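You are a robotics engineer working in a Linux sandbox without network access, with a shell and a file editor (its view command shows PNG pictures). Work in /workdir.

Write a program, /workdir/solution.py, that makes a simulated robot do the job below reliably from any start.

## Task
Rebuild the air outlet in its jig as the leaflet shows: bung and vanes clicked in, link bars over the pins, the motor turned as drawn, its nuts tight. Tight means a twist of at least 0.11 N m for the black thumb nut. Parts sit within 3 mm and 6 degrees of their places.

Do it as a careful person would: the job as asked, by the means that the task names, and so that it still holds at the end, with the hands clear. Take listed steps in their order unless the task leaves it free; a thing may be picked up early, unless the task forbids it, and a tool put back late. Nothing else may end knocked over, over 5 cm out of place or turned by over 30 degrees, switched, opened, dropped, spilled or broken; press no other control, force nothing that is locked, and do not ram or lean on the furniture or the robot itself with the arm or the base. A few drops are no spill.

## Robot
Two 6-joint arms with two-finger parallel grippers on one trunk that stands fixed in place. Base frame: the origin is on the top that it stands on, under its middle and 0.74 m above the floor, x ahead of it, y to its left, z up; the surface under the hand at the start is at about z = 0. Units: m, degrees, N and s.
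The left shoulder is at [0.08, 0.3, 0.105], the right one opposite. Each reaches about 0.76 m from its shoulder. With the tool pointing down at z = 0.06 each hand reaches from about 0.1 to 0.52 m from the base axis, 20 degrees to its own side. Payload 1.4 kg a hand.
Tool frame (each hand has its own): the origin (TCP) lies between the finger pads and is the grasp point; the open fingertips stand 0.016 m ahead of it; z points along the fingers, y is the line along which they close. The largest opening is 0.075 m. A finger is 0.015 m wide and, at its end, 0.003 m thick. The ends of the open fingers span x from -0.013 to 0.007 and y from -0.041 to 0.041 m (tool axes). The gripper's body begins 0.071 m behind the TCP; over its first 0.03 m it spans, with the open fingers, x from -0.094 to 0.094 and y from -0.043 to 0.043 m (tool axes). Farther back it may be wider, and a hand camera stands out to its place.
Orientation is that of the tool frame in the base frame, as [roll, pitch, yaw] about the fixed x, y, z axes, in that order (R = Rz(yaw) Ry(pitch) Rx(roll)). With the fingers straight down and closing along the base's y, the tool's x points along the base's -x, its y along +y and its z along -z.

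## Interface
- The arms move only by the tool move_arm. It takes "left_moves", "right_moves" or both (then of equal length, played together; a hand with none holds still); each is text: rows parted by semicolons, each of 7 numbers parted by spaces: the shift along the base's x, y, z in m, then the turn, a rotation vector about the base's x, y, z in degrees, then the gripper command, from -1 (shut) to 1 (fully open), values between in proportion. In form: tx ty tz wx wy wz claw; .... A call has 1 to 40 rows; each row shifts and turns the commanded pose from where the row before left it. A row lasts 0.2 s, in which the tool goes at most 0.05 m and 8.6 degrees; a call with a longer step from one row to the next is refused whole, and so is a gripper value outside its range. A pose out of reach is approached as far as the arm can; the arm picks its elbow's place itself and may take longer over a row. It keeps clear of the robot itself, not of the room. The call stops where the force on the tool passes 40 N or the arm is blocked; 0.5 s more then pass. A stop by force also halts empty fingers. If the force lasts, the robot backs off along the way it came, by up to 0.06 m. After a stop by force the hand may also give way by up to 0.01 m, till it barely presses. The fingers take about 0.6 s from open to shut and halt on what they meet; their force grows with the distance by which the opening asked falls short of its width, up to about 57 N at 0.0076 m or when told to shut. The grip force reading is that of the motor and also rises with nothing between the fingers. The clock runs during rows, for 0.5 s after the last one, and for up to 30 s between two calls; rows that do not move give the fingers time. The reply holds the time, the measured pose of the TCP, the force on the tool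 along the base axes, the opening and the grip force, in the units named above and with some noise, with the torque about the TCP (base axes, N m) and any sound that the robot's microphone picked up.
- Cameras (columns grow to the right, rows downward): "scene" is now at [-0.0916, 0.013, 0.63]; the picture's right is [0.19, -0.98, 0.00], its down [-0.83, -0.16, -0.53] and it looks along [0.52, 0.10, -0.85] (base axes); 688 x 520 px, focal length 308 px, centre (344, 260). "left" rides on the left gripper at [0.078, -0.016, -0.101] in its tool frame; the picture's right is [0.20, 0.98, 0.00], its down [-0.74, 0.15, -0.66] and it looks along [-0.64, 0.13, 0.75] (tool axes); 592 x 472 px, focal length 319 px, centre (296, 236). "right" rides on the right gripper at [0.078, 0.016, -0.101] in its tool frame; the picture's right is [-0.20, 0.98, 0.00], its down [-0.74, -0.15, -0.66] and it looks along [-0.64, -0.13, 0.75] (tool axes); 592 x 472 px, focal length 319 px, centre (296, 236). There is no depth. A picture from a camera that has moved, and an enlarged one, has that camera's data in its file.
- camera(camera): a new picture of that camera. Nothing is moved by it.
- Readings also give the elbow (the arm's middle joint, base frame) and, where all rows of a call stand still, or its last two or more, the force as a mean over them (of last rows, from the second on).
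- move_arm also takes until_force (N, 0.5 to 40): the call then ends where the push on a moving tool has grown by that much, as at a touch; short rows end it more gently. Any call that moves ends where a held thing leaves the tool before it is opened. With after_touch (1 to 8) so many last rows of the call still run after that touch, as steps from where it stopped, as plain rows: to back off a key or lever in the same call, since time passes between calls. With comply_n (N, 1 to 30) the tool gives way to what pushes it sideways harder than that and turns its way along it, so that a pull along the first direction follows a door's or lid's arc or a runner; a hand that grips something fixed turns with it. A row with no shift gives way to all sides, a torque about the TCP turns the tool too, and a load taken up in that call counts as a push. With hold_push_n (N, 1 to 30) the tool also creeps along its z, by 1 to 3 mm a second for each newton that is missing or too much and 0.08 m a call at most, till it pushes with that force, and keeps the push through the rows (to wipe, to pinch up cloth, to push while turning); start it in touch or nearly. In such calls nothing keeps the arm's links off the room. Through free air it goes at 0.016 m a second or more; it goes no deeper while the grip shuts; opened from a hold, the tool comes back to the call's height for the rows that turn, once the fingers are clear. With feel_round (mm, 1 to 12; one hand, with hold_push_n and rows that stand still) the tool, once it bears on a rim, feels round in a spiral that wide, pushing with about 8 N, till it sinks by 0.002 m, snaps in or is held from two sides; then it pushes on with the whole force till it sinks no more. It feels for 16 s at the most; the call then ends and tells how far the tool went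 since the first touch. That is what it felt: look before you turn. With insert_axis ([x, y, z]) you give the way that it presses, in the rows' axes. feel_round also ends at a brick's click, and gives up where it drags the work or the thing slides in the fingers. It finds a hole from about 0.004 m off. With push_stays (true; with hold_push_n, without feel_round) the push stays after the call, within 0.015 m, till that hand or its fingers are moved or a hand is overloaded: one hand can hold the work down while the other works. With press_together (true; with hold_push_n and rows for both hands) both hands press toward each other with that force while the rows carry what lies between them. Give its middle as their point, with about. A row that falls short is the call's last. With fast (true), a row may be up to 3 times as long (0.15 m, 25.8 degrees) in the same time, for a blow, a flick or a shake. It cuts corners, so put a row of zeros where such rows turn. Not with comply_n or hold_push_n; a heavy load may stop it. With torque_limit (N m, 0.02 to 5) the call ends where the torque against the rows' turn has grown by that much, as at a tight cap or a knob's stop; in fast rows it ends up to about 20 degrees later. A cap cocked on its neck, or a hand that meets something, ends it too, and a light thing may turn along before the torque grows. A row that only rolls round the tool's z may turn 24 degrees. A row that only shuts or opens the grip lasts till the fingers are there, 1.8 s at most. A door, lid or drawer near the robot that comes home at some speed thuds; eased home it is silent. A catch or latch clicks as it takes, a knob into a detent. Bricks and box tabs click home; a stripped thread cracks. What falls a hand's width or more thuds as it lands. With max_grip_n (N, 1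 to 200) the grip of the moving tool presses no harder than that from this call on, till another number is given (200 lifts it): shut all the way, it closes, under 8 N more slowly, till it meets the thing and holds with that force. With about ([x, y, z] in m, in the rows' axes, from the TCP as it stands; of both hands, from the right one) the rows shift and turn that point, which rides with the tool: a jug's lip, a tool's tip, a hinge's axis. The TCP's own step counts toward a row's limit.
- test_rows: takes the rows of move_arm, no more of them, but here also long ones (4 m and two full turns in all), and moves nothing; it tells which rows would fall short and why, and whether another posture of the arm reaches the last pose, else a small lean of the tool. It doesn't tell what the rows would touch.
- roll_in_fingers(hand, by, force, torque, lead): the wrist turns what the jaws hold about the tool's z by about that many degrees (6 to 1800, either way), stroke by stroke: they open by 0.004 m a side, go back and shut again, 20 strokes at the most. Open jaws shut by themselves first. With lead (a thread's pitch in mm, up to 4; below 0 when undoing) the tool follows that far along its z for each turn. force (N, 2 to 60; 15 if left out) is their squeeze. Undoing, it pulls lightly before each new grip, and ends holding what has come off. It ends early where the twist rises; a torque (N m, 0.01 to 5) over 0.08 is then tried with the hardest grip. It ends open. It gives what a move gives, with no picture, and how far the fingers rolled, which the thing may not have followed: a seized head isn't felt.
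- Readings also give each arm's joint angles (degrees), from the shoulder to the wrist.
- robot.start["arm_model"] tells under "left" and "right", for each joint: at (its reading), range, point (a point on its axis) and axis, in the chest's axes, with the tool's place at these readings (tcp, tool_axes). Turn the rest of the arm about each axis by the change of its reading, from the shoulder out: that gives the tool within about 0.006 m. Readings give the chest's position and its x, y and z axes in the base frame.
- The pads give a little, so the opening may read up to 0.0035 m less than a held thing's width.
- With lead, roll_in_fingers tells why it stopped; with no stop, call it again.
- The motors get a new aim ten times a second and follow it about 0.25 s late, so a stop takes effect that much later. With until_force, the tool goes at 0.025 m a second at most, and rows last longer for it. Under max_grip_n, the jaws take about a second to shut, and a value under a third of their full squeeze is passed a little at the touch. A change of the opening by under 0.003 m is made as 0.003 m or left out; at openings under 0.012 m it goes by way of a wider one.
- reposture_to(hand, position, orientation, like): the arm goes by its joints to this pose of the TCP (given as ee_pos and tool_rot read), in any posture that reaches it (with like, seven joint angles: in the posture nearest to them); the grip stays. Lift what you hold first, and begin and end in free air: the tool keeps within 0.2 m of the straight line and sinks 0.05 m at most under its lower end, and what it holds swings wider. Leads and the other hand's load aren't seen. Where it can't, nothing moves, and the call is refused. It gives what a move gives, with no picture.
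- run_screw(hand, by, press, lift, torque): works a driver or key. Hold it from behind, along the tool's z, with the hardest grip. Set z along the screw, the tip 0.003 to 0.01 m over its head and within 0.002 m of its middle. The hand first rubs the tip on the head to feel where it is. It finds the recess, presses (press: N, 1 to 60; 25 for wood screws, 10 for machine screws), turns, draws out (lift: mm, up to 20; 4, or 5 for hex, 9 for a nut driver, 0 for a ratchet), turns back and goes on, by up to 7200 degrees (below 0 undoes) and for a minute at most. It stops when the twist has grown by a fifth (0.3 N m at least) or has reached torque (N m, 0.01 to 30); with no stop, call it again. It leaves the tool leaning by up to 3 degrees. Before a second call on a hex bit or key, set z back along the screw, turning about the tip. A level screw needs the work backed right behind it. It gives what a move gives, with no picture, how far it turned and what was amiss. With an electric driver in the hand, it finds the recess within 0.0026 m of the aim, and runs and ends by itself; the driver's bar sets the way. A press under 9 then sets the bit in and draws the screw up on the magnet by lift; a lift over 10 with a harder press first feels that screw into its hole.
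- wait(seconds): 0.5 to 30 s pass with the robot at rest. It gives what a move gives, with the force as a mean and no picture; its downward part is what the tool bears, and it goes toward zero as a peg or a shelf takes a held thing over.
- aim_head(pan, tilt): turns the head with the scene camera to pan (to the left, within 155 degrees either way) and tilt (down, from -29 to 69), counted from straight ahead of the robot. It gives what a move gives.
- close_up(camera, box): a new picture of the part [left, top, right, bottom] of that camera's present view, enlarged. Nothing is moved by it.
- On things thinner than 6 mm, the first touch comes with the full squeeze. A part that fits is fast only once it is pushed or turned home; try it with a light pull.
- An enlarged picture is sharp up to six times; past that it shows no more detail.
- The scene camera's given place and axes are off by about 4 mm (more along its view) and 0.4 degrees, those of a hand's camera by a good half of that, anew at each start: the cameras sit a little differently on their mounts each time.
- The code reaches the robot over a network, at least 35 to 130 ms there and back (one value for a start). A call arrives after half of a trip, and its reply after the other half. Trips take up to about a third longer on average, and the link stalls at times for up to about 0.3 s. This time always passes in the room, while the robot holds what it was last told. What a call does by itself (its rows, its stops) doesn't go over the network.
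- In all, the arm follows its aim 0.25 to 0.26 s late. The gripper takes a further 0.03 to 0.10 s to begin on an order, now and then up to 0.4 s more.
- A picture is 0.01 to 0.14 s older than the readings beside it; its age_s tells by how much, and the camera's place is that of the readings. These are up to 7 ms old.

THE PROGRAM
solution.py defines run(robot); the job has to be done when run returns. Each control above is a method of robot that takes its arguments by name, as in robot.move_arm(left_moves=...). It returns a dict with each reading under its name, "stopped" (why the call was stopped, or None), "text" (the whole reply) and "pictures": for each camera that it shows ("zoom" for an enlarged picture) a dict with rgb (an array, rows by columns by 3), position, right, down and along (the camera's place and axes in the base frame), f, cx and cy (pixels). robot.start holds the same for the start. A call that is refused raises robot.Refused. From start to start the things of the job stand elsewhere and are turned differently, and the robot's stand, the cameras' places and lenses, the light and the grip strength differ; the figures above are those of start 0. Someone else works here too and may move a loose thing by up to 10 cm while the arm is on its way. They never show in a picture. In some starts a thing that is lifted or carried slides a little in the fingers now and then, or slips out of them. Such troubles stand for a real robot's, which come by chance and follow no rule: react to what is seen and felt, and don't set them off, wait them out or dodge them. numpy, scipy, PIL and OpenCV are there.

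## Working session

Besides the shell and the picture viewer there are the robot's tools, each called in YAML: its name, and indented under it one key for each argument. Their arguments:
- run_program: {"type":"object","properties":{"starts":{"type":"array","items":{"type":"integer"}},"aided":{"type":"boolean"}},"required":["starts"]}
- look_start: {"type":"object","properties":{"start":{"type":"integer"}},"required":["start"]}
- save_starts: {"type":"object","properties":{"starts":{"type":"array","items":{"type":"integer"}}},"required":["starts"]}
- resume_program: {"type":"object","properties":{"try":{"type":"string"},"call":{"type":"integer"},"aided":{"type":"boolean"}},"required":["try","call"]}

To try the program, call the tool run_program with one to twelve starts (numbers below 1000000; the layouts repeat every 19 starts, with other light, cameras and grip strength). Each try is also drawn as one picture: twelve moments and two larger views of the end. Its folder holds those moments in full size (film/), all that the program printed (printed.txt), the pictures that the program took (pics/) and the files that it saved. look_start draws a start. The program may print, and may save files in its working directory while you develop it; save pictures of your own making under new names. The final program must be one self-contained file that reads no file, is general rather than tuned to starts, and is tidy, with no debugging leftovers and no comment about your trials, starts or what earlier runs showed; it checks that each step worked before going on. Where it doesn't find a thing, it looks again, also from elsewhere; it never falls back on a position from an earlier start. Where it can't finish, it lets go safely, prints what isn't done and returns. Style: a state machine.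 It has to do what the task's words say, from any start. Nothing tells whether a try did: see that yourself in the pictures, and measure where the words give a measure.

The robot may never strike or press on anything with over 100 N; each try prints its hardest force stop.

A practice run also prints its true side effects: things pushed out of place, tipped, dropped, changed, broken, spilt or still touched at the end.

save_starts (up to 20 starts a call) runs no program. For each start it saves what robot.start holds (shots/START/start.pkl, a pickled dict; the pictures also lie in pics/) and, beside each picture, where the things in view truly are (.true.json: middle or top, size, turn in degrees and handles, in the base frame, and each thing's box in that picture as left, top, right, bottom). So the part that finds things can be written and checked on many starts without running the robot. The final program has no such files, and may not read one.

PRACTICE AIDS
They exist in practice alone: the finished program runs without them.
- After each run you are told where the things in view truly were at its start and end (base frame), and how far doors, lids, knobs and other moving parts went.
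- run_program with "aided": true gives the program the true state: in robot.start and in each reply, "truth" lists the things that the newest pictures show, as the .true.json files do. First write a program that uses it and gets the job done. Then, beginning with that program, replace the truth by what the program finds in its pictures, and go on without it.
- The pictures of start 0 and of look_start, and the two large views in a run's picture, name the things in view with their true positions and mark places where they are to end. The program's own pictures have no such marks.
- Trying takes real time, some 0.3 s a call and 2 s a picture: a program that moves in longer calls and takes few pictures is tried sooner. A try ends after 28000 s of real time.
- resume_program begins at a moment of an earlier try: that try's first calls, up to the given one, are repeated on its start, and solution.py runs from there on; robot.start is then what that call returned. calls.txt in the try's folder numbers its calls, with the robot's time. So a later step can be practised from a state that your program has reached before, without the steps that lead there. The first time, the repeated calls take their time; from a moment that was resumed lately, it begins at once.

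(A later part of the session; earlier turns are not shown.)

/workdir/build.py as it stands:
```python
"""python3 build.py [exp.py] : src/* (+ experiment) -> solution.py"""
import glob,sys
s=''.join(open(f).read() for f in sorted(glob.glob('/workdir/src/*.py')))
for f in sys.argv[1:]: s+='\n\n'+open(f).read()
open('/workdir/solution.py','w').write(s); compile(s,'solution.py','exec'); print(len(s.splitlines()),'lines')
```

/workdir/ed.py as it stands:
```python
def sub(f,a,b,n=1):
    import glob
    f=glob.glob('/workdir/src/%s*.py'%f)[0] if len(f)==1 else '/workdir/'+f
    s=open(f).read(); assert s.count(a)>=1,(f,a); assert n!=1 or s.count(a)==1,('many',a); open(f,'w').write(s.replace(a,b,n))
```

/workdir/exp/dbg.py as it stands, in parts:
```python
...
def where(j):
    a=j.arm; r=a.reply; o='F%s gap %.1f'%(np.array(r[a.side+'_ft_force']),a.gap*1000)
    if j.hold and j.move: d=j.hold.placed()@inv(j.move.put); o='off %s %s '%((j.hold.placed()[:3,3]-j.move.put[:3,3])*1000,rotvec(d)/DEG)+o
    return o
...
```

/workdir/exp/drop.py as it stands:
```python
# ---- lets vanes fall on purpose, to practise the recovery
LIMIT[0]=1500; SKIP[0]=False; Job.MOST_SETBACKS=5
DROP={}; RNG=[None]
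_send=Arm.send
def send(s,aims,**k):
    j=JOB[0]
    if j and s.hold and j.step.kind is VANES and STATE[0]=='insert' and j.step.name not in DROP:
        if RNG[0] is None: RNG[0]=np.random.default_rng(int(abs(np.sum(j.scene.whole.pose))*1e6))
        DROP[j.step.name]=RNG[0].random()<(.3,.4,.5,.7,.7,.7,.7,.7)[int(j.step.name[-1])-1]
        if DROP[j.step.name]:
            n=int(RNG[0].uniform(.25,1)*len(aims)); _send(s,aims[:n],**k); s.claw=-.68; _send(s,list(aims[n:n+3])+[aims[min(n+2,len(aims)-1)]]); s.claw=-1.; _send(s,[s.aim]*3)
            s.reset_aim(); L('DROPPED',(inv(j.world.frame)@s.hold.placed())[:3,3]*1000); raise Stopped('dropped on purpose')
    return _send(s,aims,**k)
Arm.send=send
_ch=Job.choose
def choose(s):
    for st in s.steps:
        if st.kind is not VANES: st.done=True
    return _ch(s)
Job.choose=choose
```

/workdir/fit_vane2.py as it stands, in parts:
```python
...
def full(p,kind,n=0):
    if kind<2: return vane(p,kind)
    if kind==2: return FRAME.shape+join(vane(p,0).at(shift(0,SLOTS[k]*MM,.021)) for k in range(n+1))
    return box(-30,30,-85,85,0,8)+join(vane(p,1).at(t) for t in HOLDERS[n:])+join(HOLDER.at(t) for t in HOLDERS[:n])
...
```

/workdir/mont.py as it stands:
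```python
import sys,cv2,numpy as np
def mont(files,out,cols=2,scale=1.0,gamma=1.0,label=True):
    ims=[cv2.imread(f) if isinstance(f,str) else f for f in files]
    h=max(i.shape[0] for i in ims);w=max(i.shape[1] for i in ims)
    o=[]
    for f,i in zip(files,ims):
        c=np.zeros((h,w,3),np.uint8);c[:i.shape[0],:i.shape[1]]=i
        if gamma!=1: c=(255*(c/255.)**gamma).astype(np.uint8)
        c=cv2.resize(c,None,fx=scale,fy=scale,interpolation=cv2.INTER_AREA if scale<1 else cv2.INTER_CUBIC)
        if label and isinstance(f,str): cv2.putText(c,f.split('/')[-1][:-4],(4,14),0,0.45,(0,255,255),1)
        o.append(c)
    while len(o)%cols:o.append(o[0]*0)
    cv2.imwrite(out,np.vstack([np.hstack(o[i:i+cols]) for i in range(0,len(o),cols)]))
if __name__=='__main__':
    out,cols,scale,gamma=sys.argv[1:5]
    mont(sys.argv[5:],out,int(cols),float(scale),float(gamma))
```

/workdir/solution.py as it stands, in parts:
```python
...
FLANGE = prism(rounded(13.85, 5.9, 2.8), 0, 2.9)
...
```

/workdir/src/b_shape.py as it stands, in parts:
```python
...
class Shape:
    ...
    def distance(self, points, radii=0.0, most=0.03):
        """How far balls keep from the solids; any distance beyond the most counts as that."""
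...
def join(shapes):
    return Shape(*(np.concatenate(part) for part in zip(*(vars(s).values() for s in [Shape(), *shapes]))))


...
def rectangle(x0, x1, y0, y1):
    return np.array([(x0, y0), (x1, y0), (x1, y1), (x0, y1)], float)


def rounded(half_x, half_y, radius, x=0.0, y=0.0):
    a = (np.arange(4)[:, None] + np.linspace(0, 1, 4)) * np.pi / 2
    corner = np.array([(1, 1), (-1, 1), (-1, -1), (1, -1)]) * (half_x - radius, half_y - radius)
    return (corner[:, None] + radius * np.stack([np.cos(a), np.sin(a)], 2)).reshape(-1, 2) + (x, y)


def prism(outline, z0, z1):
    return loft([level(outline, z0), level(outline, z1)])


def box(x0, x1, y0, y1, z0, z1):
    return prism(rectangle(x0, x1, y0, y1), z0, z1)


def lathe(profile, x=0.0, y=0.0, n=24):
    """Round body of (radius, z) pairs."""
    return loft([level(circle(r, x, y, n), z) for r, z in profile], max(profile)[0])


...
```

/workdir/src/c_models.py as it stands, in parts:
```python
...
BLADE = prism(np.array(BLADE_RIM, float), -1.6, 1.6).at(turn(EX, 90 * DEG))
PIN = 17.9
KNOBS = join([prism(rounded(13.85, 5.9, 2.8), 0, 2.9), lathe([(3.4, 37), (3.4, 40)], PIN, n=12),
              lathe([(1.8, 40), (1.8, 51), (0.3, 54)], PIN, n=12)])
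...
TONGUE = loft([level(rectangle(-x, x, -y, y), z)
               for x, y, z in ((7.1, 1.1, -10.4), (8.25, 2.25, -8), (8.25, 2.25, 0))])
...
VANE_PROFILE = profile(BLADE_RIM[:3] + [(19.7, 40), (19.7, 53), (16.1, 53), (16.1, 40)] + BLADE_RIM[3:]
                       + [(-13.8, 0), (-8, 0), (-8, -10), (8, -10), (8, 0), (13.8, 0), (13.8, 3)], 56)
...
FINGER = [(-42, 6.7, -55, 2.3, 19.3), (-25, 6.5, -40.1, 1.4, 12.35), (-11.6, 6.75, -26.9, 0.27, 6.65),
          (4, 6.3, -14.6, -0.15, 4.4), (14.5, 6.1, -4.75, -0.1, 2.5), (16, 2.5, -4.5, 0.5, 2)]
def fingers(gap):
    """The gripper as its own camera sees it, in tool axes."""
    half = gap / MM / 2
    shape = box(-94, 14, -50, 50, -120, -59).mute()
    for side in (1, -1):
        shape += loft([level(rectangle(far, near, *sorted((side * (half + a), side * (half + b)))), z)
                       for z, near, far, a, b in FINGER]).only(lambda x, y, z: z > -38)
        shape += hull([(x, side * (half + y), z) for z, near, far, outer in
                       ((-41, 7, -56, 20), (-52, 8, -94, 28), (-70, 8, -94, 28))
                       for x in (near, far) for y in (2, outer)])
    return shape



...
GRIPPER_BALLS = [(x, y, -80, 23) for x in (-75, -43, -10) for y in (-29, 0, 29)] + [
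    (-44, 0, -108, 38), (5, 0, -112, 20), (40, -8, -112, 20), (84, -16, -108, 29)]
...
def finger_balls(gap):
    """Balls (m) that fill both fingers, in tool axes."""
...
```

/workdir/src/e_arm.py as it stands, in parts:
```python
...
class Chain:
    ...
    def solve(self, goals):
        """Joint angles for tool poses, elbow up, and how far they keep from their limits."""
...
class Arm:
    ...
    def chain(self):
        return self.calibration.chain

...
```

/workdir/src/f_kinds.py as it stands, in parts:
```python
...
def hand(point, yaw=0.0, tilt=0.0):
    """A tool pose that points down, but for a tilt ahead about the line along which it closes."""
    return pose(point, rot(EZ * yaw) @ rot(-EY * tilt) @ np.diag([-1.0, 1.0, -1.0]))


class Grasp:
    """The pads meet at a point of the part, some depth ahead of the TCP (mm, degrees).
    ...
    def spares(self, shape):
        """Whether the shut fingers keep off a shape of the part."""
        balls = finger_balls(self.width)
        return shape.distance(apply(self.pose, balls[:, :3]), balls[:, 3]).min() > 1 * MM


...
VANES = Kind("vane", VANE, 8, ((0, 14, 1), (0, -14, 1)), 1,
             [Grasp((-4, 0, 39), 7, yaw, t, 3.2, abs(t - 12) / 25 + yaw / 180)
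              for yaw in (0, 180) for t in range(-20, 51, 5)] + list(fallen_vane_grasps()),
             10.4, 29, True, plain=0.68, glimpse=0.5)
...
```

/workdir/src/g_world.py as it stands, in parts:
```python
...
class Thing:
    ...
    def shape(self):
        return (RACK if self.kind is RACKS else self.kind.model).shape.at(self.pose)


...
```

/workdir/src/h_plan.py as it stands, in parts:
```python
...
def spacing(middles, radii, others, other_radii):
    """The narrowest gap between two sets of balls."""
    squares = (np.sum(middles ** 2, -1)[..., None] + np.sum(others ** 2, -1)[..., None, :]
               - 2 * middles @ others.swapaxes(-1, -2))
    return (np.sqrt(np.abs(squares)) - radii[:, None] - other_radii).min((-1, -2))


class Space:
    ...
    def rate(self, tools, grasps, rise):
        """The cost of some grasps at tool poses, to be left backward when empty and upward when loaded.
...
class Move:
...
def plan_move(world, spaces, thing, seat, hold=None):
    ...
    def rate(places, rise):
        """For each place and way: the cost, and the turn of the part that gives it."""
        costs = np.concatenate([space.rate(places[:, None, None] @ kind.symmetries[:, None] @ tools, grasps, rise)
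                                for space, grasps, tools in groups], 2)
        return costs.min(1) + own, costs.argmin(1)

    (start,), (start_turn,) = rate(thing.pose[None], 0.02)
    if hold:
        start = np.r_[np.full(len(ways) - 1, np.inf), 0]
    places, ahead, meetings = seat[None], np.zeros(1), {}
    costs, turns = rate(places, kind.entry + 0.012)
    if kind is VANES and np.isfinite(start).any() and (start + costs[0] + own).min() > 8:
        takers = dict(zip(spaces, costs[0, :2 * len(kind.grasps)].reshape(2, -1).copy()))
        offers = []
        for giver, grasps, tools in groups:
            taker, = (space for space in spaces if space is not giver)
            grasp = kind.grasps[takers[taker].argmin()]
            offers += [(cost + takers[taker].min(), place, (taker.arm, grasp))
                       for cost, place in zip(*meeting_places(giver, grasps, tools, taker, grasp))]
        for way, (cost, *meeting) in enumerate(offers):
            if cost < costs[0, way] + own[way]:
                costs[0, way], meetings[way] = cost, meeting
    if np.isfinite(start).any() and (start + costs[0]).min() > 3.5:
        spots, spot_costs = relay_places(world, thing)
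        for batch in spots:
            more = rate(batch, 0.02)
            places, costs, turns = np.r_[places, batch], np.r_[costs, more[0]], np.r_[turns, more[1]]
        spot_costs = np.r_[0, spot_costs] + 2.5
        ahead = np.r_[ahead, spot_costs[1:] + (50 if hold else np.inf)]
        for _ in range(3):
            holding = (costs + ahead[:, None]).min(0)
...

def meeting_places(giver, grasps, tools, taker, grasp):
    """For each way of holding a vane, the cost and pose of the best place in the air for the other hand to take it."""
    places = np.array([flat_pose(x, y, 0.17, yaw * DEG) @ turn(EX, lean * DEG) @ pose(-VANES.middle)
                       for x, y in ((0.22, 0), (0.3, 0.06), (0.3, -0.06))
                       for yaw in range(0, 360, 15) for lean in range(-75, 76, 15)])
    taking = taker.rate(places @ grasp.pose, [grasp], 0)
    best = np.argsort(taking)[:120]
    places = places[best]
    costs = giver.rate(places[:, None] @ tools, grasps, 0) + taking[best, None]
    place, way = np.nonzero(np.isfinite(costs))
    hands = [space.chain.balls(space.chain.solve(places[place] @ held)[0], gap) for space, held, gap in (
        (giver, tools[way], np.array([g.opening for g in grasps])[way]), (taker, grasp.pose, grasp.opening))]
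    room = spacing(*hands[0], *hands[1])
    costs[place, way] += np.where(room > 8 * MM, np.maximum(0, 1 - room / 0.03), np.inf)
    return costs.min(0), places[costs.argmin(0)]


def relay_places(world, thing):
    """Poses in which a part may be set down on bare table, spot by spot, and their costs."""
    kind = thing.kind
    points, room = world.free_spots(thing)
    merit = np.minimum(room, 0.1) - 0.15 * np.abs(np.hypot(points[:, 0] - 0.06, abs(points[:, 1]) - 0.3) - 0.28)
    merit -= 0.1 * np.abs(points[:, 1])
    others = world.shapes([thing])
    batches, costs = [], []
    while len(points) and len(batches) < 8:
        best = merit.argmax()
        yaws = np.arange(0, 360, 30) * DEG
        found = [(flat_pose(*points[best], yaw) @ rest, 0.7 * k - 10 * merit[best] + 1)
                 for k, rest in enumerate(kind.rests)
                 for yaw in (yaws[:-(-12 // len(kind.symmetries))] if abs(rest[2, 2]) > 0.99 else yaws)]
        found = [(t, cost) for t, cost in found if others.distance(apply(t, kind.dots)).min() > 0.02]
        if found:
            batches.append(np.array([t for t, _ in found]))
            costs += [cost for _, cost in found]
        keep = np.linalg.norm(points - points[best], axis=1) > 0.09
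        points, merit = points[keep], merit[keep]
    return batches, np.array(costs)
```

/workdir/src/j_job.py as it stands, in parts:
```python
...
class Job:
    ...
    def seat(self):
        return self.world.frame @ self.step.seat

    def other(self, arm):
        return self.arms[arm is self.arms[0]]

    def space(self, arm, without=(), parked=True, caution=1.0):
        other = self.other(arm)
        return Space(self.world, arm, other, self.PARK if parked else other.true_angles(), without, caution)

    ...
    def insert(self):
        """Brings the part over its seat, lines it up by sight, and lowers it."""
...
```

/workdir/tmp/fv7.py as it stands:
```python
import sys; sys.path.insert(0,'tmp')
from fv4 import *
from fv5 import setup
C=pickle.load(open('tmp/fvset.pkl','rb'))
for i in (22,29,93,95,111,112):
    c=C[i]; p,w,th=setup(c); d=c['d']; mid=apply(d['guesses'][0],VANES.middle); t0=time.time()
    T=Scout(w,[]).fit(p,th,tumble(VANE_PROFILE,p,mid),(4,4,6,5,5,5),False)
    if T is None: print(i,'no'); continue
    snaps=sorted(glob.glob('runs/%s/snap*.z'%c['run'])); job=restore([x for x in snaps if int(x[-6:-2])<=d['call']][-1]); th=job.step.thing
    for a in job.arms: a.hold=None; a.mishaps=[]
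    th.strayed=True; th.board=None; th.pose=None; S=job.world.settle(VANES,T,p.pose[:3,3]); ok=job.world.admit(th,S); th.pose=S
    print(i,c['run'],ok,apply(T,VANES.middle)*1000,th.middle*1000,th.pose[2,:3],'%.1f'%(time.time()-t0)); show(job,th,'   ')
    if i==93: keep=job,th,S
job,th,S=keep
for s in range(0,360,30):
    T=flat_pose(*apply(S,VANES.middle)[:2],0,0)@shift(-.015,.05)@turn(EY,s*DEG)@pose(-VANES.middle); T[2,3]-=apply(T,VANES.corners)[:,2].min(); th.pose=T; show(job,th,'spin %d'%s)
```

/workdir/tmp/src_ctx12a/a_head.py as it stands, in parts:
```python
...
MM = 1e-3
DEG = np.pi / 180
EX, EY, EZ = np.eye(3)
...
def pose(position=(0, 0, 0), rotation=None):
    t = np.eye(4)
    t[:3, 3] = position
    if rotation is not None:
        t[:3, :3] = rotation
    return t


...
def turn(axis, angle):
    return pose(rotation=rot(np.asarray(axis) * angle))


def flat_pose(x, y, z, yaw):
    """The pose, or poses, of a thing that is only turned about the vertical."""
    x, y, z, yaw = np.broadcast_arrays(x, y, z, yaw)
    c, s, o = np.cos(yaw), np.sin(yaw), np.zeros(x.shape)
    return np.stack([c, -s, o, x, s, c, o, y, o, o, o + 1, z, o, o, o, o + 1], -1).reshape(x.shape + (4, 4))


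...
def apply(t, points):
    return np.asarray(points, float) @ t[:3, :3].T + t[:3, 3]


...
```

```bash
cd /workdir; python3 - <<'E'
from ed import sub
sub('f','''        for side in (1, -1):
            point = -5 - 16 * side * np.sin(t * DEG), 0, 28 + 16 * np.cos(t * DEG)
            if (grasp := Grasp(point, 7, 90 - 90 * side, t, 3.2, 6, opening=20)).spares(KNOBS + TONGUE):
                yield grasp
''','''        for yaw, aside in product((0, 180), (-9, 0, 9)):
            point = apply(hand((-4.5, 0, 28), yaw * DEG, t * DEG), (aside, 0, -17 + abs(aside) / 6))
            grasp = Grasp(point, 7, yaw, t, 3.2, 5 + abs(aside) / 9, opening=20)
            if grasp.spares(KNOBS + TONGUE) and BLADE.distance(point * MM) < 0 and (point[0] < 2 or point[2] < 36):
                yield grasp
''')
s=open('src/h_plan.py').read()
a=s.index('        takers = dict(zip'); b=s.index('        for way, (cost, *meeting)')
s=s[:a]+'''        seating = dict(zip(spaces, costs[0, :2 * len(kind.grasps)].reshape(2, -1).copy()))
        offers = [offer for giver, grasps, tools in groups for taker in spaces if taker is not giver
                  for offer in hand_overs(giver, grasps, tools, taker, seating[taker])]
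'''+s[b:]
a=s.index('def meeting_places'); b=s.index('def relay_places')
s=s[:a]+'''def hand_overs(giver, grasps, tools, taker, seating):
    """For each way of holding a vane: the cost and pose of the best place in the air for the other hand to take it,
    and how that hand does.  seating is what each of its grasps costs at the seat.
    """
    places = np.array([flat_pose(x, y, 0.17, yaw * DEG) @ turn(EX, lean * DEG) @ pose(-VANES.middle)
                       for x, y in ((0.22, 0), (0.3, 0.06), (0.3, -0.06))
                       for yaw in range(0, 360, 15) for lean in range(-75, 76, 15)])
    openings = np.array([grasp.opening for grasp in grasps])
    givers = [np.c_[apply(tool, balls[:, :3]), balls[:, 3]] for tool, balls in zip(tools, map(finger_balls, openings))]
    givers, pairings = np.array(givers), np.full((len(seating), len(grasps)), np.inf)
    for k in np.flatnonzero(np.isfinite(seating)):
        balls = finger_balls(VANES.grasps[k].opening)
        room = spacing(givers[..., :3], givers[0, :, 3], apply(VANES.grasps[k].pose, balls[:, :3]), balls[:, 3])
        pairings[k] = seating[k] + crowding(room)
    offers = [(np.inf, None, None)] * len(grasps)
    chosen = np.where(np.isfinite(pairings.min(0)), pairings.argmin(0), -1)
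    for k in set(chosen) - {-1}:
        grasp, ways = VANES.grasps[k], np.flatnonzero(chosen == k)
        taking = taker.rate(places @ grasp.pose, [grasp], 0) + seating[k]
        best = np.argsort(taking)[:120]
        costs = giver.rate(places[best, None] @ tools[ways], [grasps[way] for way in ways], 0) + taking[best, None]
        place, way = np.nonzero(np.isfinite(costs))
        hands = [space.chain.balls(space.chain.solve(places[best[place]] @ held)[0], gap) for space, held, gap in (
            (giver, tools[ways[way]], openings[ways[way]]), (taker, grasp.pose, grasp.opening))]
        costs[place, way] += crowding(spacing(*hands[0], *hands[1]))
        for way, column in zip(ways, costs.T):
            offers[way] = column.min(), places[best[column.argmin()]], (taker.arm, grasp)
    return offers


def crowding(room):
    """What it costs for two hands to come so near each other."""
    return np.where(room > 6 * MM, np.maximum(0, 4 - room / (5 * MM)), np.inf)


'''+s[b:]
open('src/h_plan.py','w').write(s)
E
sed -n 1,24p src/a_head.py; python3 - <<'E'
from ed import sub
sub('a','from enum import Enum, auto\n','from enum import Enum, auto\nfrom itertools import product\n')
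E
python3 - <<'E'
from dev import *
im=np.full((700,700,3),255,np.uint8); P=lambda p:tuple(int(v) for v in (350+p[0]*7000,520-p[2]*7000))
cv2.polylines(im,[np.array([P(p) for p in VANE_PROFILE[0]])],True,(0,0,0),1)
n=0
for g in VANES.grasps[30:]:
    if g.width<.004: n+=1; cv2.arrowedLine(im,P(g.pads[:3,3]-.006*g.pose[:3,2]),P(g.pads[:3,3]),(255,0,0) if g.pose[1,1]>0 else (0,0,255),1)
print(n,len(VANES.grasps)); cv2.imwrite('tmp/m.png',im)
E
python3 tmp/fv7.py
```

```text
"""Rebuilds the air conditioner outlet in its jig: bung, vanes, link bars, motor, nuts.

Parts are found in the pictures by fitting the outlines of small 3-D models.  The hand
cameras see the held part and the outlet frame together, and the arms are steered by
the difference between the two, with their joint friction made up for.  Units: m, rad.
"""
from contextlib import suppress
from enum import Enum, auto

import cv2
import numpy as np
from scipy import ndimage
from scipy.linalg import block_diag
from scipy.sparse.csgraph import dijkstra
from scipy.spatial import ConvexHull
from scipy.spatial.transform import Rotation

MM = 1e-3
DEG = np.pi / 180
EX, EY, EZ = np.eye(3)
OPEN = 75 * MM
RANDOM = np.random.default_rng(0)


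66 172
22 034_start0 True [433.58 207.86  17.33] [427.52 205.61  24.4 ] [ 0.95 -0.01  0.31] 1.7
    none 0.5s
29 034_start0 True [426.31 202.26  23.03] [425.54 199.33  24.32] [ 0.95 -0.    0.32] 2.1
    none 0.5s
93 034_start8 True [426.36 132.14  22.89] [425.5  132.71  23.88] [ 0.76 -0.    0.65] 2.1
    none 0.5s
95 no
111 no
112 no
spin 0 c 1 left w3 lean 10>10 final cost 0.1 [316.5   86.66  21.  ] 0.1s 
spin 30 c 1 left w3 lean 0>30 final cost 1.8 [316.5   86.66  21.  ] 0.1s 
spin 60 c 1 left w3 lean 0>60 final cost 8.1 [316.5   86.66  21.  ] 4.4s 
spin 90 none 19.8s
spin 120 none 20.8s
spin 150 c 1 right w16 lean 52>75 meet cost 9.2 [233.34 -15.1  158.6 ] 4.6s taker lean 61
spin 180 c 1 left w16 lean 60>60 meet cost 8.9 [224.    19.75 158.6 ] 4.5s taker lean 63
spin 210 none 11.6s
spin 240 c -0.2 left w3 lean 30>90 meet cost 11.5 [320.24 -50.44 164.1 ] 14.8s taker lean 79
spin 270 c 1 left w3 lean 15>76 meet cost 7.5 [227.11   0.51 147.98] 4.8s taker lean 29
spin 300 none 0.6s
spin 330 c 1 left w3 lean 25>5 final cost 1.8 [316.5   86.66  21.  ] 0.1s 
```

View /workdir/tmp/m.png

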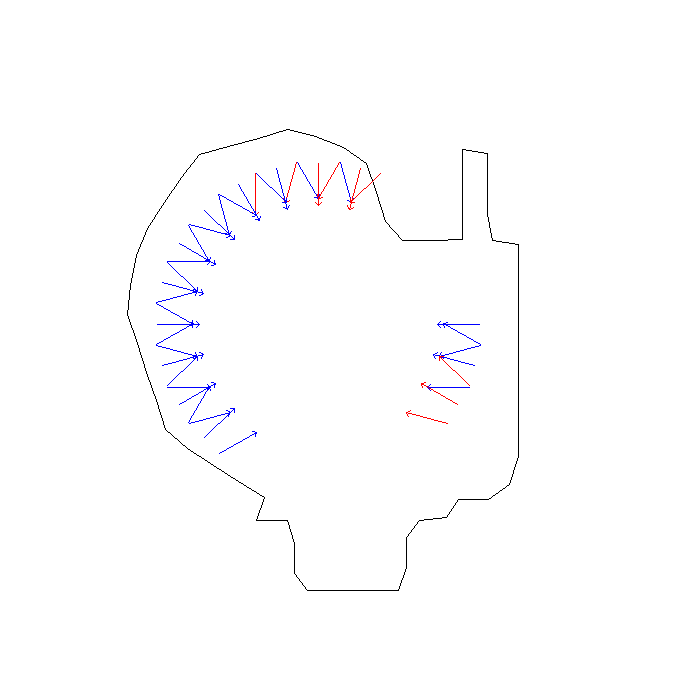

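```bash
cd /workdir; python3 - <<'E'
from ed import sub
sub('c','''KNOBS = join([prism(rounded(13.85, 5.9, 2.8), 0, 2.9), lathe([(3.4, 37), (3.4, 40)], PIN, n=12),
              lathe([(1.8, 40), (1.8, 51), (0.3, 54)], PIN, n=12)])
VANE_BODY = BLADE + KNOBS
''','''FLANGE, BOSS = prism(rounded(13.85, 5.9, 2.8), 0, 2.9), lathe([(3.4, 37), (3.4, 40)], PIN, n=12)
VANE_BODY = join([BLADE, FLANGE, BOSS, lathe([(1.8, 40), (1.8, 51), (0.3, 54)], PIN, n=12)])
''')
sub('f','''        """Whether the shut fingers keep off a shape of the part."""
        balls = finger_balls(self.width)
        return shape.distance(apply(self.pose, balls[:, :3]), balls[:, 3]).min() > 1 * MM
''','''        """Whether the shut fingers keep off a shape of the part."""
        balls = finger_balls(self.width)
        paths = apply(self.pose, balls[:, None, :3] - np.outer((0, 1, 2), EZ) * sweep)
        return shape.distance(apply(self.pose, balls[:, :3]), balls[:, 3]).min() > 1 * MM
''') if 0 else None
sub('f','''            if grasp.spares(KNOBS + TONGUE) and BLADE.distance(point * MM) < 0 and (point[0] < 2 or point[2] < 36):
                yield grasp
''','''            if grasp.spares(FLANGE + TONGUE + box(14.5, 21.3, -7, 7, 36.5, 40.5)) and min(point[::2] - (4, 38)) < 0:
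                yield grasp
''')
sub('f','product((0, 180), (-9, 0, 9))','product((0, 180), (-10, -5, 0, 5, 10))')
sub('f','5 + abs(aside) / 9','5 + abs(aside) / 10')
sub('c','''FINGER_BALLS = finger_balls(0)''','''def hand_balls(tool, gap):
    """Balls (m) that cover the gripper at a tool pose."""
    balls = np.r_[np.multiply(GRIPPER_BALLS, MM), finger_balls(gap)]
    return apply(tool, balls[:, :3]), balls[:, 3]


FINGER_BALLS = finger_balls(0)''')
sub('h','''    givers = [np.c_[apply(tool, balls[:, :3]), balls[:, 3]] for tool, balls in zip(tools, map(finger_balls, openings))]
    givers, pairings = np.array(givers), np.full((len(seating), len(grasps)), np.inf)
    for k in np.flatnonzero(np.isfinite(seating)):
        balls = finger_balls(VANES.grasps[k].opening)
        room = spacing(givers[..., :3], givers[0, :, 3], apply(VANES.grasps[k].pose, balls[:, :3]), balls[:, 3])
        pairings[k] = seating[k] + crowding(room)
''','''    middles, radii = map(np.array, zip(*map(hand_balls, tools, openings)))
    pairings = np.array([cost + crowding(spacing(middles, radii[0], *hand_balls(grasp.pose, grasp.opening)))
                         for cost, grasp in zip(seating, VANES.grasps)])
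''')
E
cat > tmp/gd.py <<'E'
import sys; sys.path.insert(0,'.')
from dev import *
ims=[]
for sgn in (1,-1):
    im=np.full((600,600,3),255,np.uint8); P=lambda p:tuple(int(v) for v in (330+p[0]*7000,480-p[2]*7000))
    cv2.polylines(im,[np.array([P(p) for p in VANE_PROFILE[0]])],True,(0,0,0),1); cv2.rectangle(im,P((.0145,0,.037)),P((.0213,0,.04)),(0,150,0))
    n=0
    for g in VANES.grasps[30:]:
        if g.width<.004 and g.pose[1,1]*sgn>0:
            n+=1; cv2.arrowedLine(im,P(g.pads[:3,3]-.006*g.pose[:3,2]),P(g.pads[:3,3]),(255,0,0),1)
            if g.pose[0,2]<-.4:
                f=np.array(FINGER); pts=np.r_[np.c_[f[:,1],0*f[:,0],f[:,0]],np.c_[f[:,2],0*f[:,0],f[:,0]][::-1]]*MM
                cv2.polylines(im,[np.array([P(p) for p in apply(g.pose,pts)])],False,(180,180,255),1)
    print(n,len(VANES.grasps)); ims.append(im)
cv2.imwrite('tmp/m.png',np.hstack(ims))
E
python3 tmp/gd.py; python3 tmp/fv7.py
```

```text
58 221
57 221
22 034_start0 True [433.58 207.86  17.33] [427.52 205.61  24.4 ] [ 0.95 -0.01  0.31] 1.7
    c -0.2 left w3 lean 42>64 meet cost 13.9 [320.11 -61.25 158.6 ] 9.9s taker lean 76
29 034_start0 True [426.31 202.26  23.03] [425.54 199.33  24.32] [ 0.95 -0.    0.32] 2.4
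    c -0.2 left w3 lean 41>64 meet cost 13.6 [320.11 -61.25 158.6 ] 8.9s taker lean 76
93 034_start8 True [426.36 132.14  22.89] [425.5  132.71  23.88] [ 0.76 -0.    0.65] 2.1
    c -0.2 left w3 lean 20>64 meet cost 11.7 [320.11 -61.25 158.6 ] 26.5s taker lean 76
95 no
111 no
112 no
spin 0 c 1 left w3 lean 10>10 final cost 0.1 [316.5   86.66  21.  ] 0.1s 
spin 30 c 1 left w3 lean 0>30 final cost 1.8 [316.5   86.66  21.  ] 0.1s 
spin 60 c 1 left w3 lean 0>60 final cost 8.1 [316.5   86.66  21.  ] 8.3s 
spin 90 c 1 left w3 lean 15>97 meet cost 12.2 [313.34 -44.9  158.6 ] 9.0s taker lean 61
spin 120 none 39.3s
spin 150 c 1 right w16 lean 52>75 meet cost 9.2 [233.34 -15.1  158.6 ] 8.4s taker lean 61
spin 180 c 1 left w16 lean 60>60 meet cost 8.9 [224.    19.75 158.6 ] 8.4s taker lean 63
spin 210 none 20.1s
spin 240 c -0.2 left w3 lean 30>90 meet cost 11.4 [320.24 -50.44 164.1 ] 27.6s taker lean 79
spin 270 c 1 left w3 lean 15>76 meet cost 7.3 [227.11   0.51 147.98] 8.1s taker lean 29
spin 300 c -0.2 left w3 lean 30>64 meet cost 12.3 [320.11 -61.25 158.6 ] 8.9s taker lean 76
spin 330 c 1 left w3 lean 25>5 final cost 1.8 [316.5   86.66  21.  ] 0.1s 
```

View /workdir/tmp/m.png

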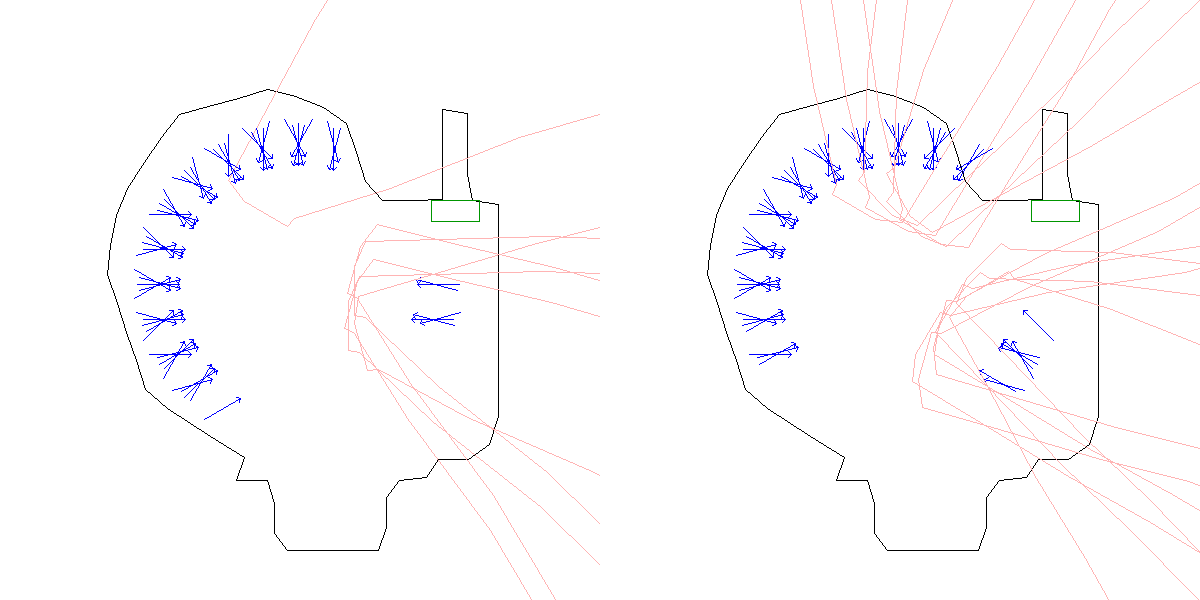

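```bash
cd /workdir; python3 - <<'E'
from ed import sub
s=open('src/h_plan.py').read()
a=s.index('        seating = dict(zip'); b=s.index('    if np.isfinite(start).any() and (start + costs[0]).min() > 3.5')
s=s[:a]+'''        seating = costs[0, :2 * len(kind.grasps)].reshape(2, -1).copy()
        held = np.concatenate([tools for *_, tools in groups])
        for giver, taker, taking in zip(spaces, spaces[::-1], seating[::-1]):
            mine = [way for way, (arm, grasp) in enumerate(ways)
                    if arm is giver.arm and (np.isfinite(start[way]) or not grasp.flat)]
            for k, cost, *meeting in hand_overs(giver, [ways[way][1] for way in mine], held[mine], taker, taking):
                if cost < costs[0, mine[k]] + own[mine[k]]:
                    costs[0, mine[k]], meetings[mine[k]] = cost, meeting
'''+s[b:]
sub_=lambda o,n:(s.replace(o,n) if s.count(o)==1 else 1/0)
s=sub_('''    """For each way of holding a vane: the cost and pose of the best place in the air for the other hand to take it,
    and how that hand does.  seating is what each of its grasps costs at the seat.
    """
    places = np.array([flat_pose(x, y, 0.17, yaw * DEG) @ turn(EX, lean * DEG) @ pose(-VANES.middle)
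                       for x, y in ((0.22, 0), (0.3, 0.06), (0.3, -0.06))
                       for yaw in range(0, 360, 15) for lean in range(-75, 76, 15)])
''','''    """Yields, for some ways of holding a vane, the cost and pose of the best place in the air for the other hand
    to take it, and how that hand does.  seating is what each of its grasps costs at the seat.
    """
    turns = [axes for axes in Rotation.random(4000, random_state=0).as_matrix() if axes[2, 2] > 0.2]
    places = np.array([pose(MEETING_POINTS[k % 3], axes) for k, axes in enumerate(turns)]) @ pose(-VANES.middle)
''')
s=sub_("    offers = [(np.inf, None, None)] * len(grasps)\n","")
s=sub_("np.argsort(taking)[:120]","np.argsort(taking)[:200]")
s=sub_('''            offers[way] = column.min(), places[best[column.argmin()]], (taker.arm, grasp)
    return offers
''','''            yield way, column.min(), places[best[column.argmin()]], (taker.arm, grasp)
''')
s=sub_('''def hand_overs(''','''MEETING_POINTS = (0.23, 0, 0.17), (0.3, 0.05, 0.16), (0.3, -0.05, 0.16)


def hand_overs(''')
open('src/h_plan.py','w').write(s)
E
python3 tmp/fv7.py; python3 tmp/fv3.py
```

```text
22 034_start0 True [433.58 207.86  17.33] [427.52 205.61  24.4 ] [ 0.95 -0.01  0.31] 1.7
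    c -0.2 left w3 lean 42>73 meet cost 14.0 [320.4   45.03 150.26] 7.4s taker lean 72
29 034_start0 True [426.31 202.26  23.03] [425.54 199.33  24.32] [ 0.95 -0.    0.32] 2.4
    c -0.2 left w3 lean 41>73 meet cost 13.7 [320.4   45.03 150.26] 6.2s taker lean 72
93 034_start8 True [426.36 132.14  22.89] [425.5  132.71  23.88] [ 0.76 -0.    0.65] 2.1
    c -0.2 left w3 lean 20>73 meet cost 11.9 [320.4   45.03 150.26] 18.5s taker lean 72
95 no
111 no
112 no
spin 0 c 1 left w3 lean 10>10 final cost 0.1 [316.5   86.66  21.  ] 0.1s 
spin 30 c 1 left w3 lean 0>30 final cost 1.8 [316.5   86.66  21.  ] 0.1s 
spin 60 c 1 left w3 lean 0>60 final cost 8.1 [316.5   86.66  21.  ] 6.0s 
spin 90 c 1 left w3 lean 15>37 meet cost 7.6 [219.32  18.5  161.08] 6.2s taker lean 63
spin 120 c 1 left w3 lean 0>49 meet cost 7.9 [219.32  18.5  161.08] 6.3s taker lean 54
spin 150 c 1 left w16 lean 52>74 meet cost 7.4 [307.14 -31.21 148.52] 7.2s taker lean 56
spin 180 c 1 left w16 lean 60>55 meet cost 7.1 [220.35  19.27 161.56] 6.1s taker lean 63
spin 210 none 12.5s
spin 240 c -0.2 left w3 lean 30>79 meet cost 10.2 [320.09 -45.82 149.29] 19.8s taker lean 68
spin 270 c 1 left w3 lean 15>70 meet cost 7.7 [299.73 -43.04 137.92] 5.8s taker lean 31
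spin 300 c -0.2 left w3 lean 30>73 meet cost 12.5 [320.4   45.03 150.26] 6.3s taker lean 72
spin 330 c 1 left w3 lean 25>5 final cost 1.8 [316.5   86.66  21.  ] 0.1s 
63 c 1 left w56 lean 4>32 meet cost 6.8 [243.36  15.84 159.67] 7.0s taker lean 61
table c 0.4 left w49 lean 29>57 meet cost 11.3 [317.14  59.48 147.66] 5.8s taker lean 65
table c 1 right w56 lean 4>40 meet cost 6.5 [240.22 -15.09 155.73] 5.7s taker lean 50
table c 1 right w16 lean 11>66 meet cost 5.1 [302.99 -64.22 141.98] 5.8s taker lean 39
table c 1 left w16 lean 11>55 meet cost 5.0 [237.27  16.21 155.16] 5.8s taker lean 50
table c 1 left w16 lean 4>32 meet cost 4.6 [243.36  15.84 159.67] 7.0s taker lean 62
table c 1 right w49 lean 4>40 meet cost 11.7 [240.22 -15.09 155.73] 5.8s taker lean 53
table c 1 right w56 lean 4>35 meet cost 6.2 [225.77 -18.94 157.38] 6.1s taker lean 56
table c 1 right w16 lean 4>61 meet cost 4.6 [243.71  -6.65 152.57] 6.0s taker lean 38
table c 1 right w56 lean 4>51 meet cost 6.8 [302.99 -64.22 141.98] 6.0s taker lean 39
table c 1 right w16 lean 26>76 meet cost 5.3 [236.16 -14.86 153.35] 6.1s taker lean 44
deck -64 -134 c 1 right w56 lean 11>66 meet cost 6.2 [302.99 -64.22 141.98] 6.1s taker lean 39
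deck -4 -28 c 1 right w56 lean 19>50 meet cost 5.9 [243.71  -6.65 152.57] 6.1s taker lean 38
deck -8 165 c 1 right w56 lean 4>51 meet cost 6.4 [302.99 -64.22 141.98] 6.1s taker lean 39
deck -8 -52 c 1 right w56 lean 4>61 meet cost 5.7 [243.71  -6.65 152.57] 6.6s taker lean 38
deck -38 -88 c 1 left w16 lean 26>70 meet cost 5.9 [247.89  10.   159.24] 6.5s taker lean 59
deck -12 -113 c 1 right w56 lean 11>73 meet cost 6.3 [243.71  -6.65 152.57] 6.0s taker lean 38
deck -98 -51 c 1 left w56 lean 4>32 meet cost 6.3 [243.36  15.84 159.67] 5.9s taker lean 62
deck -15 170 c 1 left w16 lean 4>62 meet cost 5.7 [235.47   9.39 149.56] 6.2s taker lean 28
deck -78 -126 c 1 right w56 lean 4>51 meet cost 5.5 [302.99 -64.22 141.98] 7.2s taker lean 39
deck 1 101 c 1 left w16 lean 26>69 meet cost 5.4 [237.27  16.21 155.16] 6.2s taker lean 50
deck -31 -69 c 1 left w56 lean 11>44 meet cost 5.2 [243.36  15.84 159.67] 6.1s taker lean 62
deck -95 174 c 1 right w16 lean 26>43 meet cost 7.8 [234.68 -22.02 164.63] 6.0s taker lean 76
deck -26 -147 c 1 right w16 lean 4>51 meet cost 5.2 [302.99 -64.22 141.98] 6.1s taker lean 39
deck -7 -121 c -0.2 right w56 lean 11>61 meet cost 6.3 [236.16 -14.86 153.35] 7.5s taker lean 44
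```

```bash
cd /workdir; python3 build.py && python3 dry.py 0 2>&1 | tail -3; sed -i 's/LIMIT\[0\]=1500/LIMIT[0]=1900/' exp/drop.py; sed -i 's/Job.MOST_SETBACKS=5/Job.MOST_SETBACKS=7/' exp/drop.py; python3 build.py exp/dbg.py exp/drop.py
```

```text
2415 lines
The outlet is rebuilt.
0: | bu r(518,-312 l14)>(157,-41 l14) c3.8 | bu l(159,-37 l14)>(302,258 l14) c0.3 vl10 c0.5 vl10 c0.5 vl10 c0.6 vl14 c0.6 vr14 c1.3 vr14 c0.8 vr10 c0.5 vr10 c0.2 | li l(382,473 l4)>(335,167 l4) c0.2 | li l(427,453 l14)>(335,1 l14) c1.1 | mo r(370,-339 l0)>(318,-125 l0) c0.1 | nu r(508,-108 l14)>(156,-42 l15) c6.0 | nu r(148,-46 l35)>(345,-131 l54) c1.5 | nu r(222,-186 l36)>(282,-120 l54) c1.4 t23 sim506 calls 265
2574 lines
```

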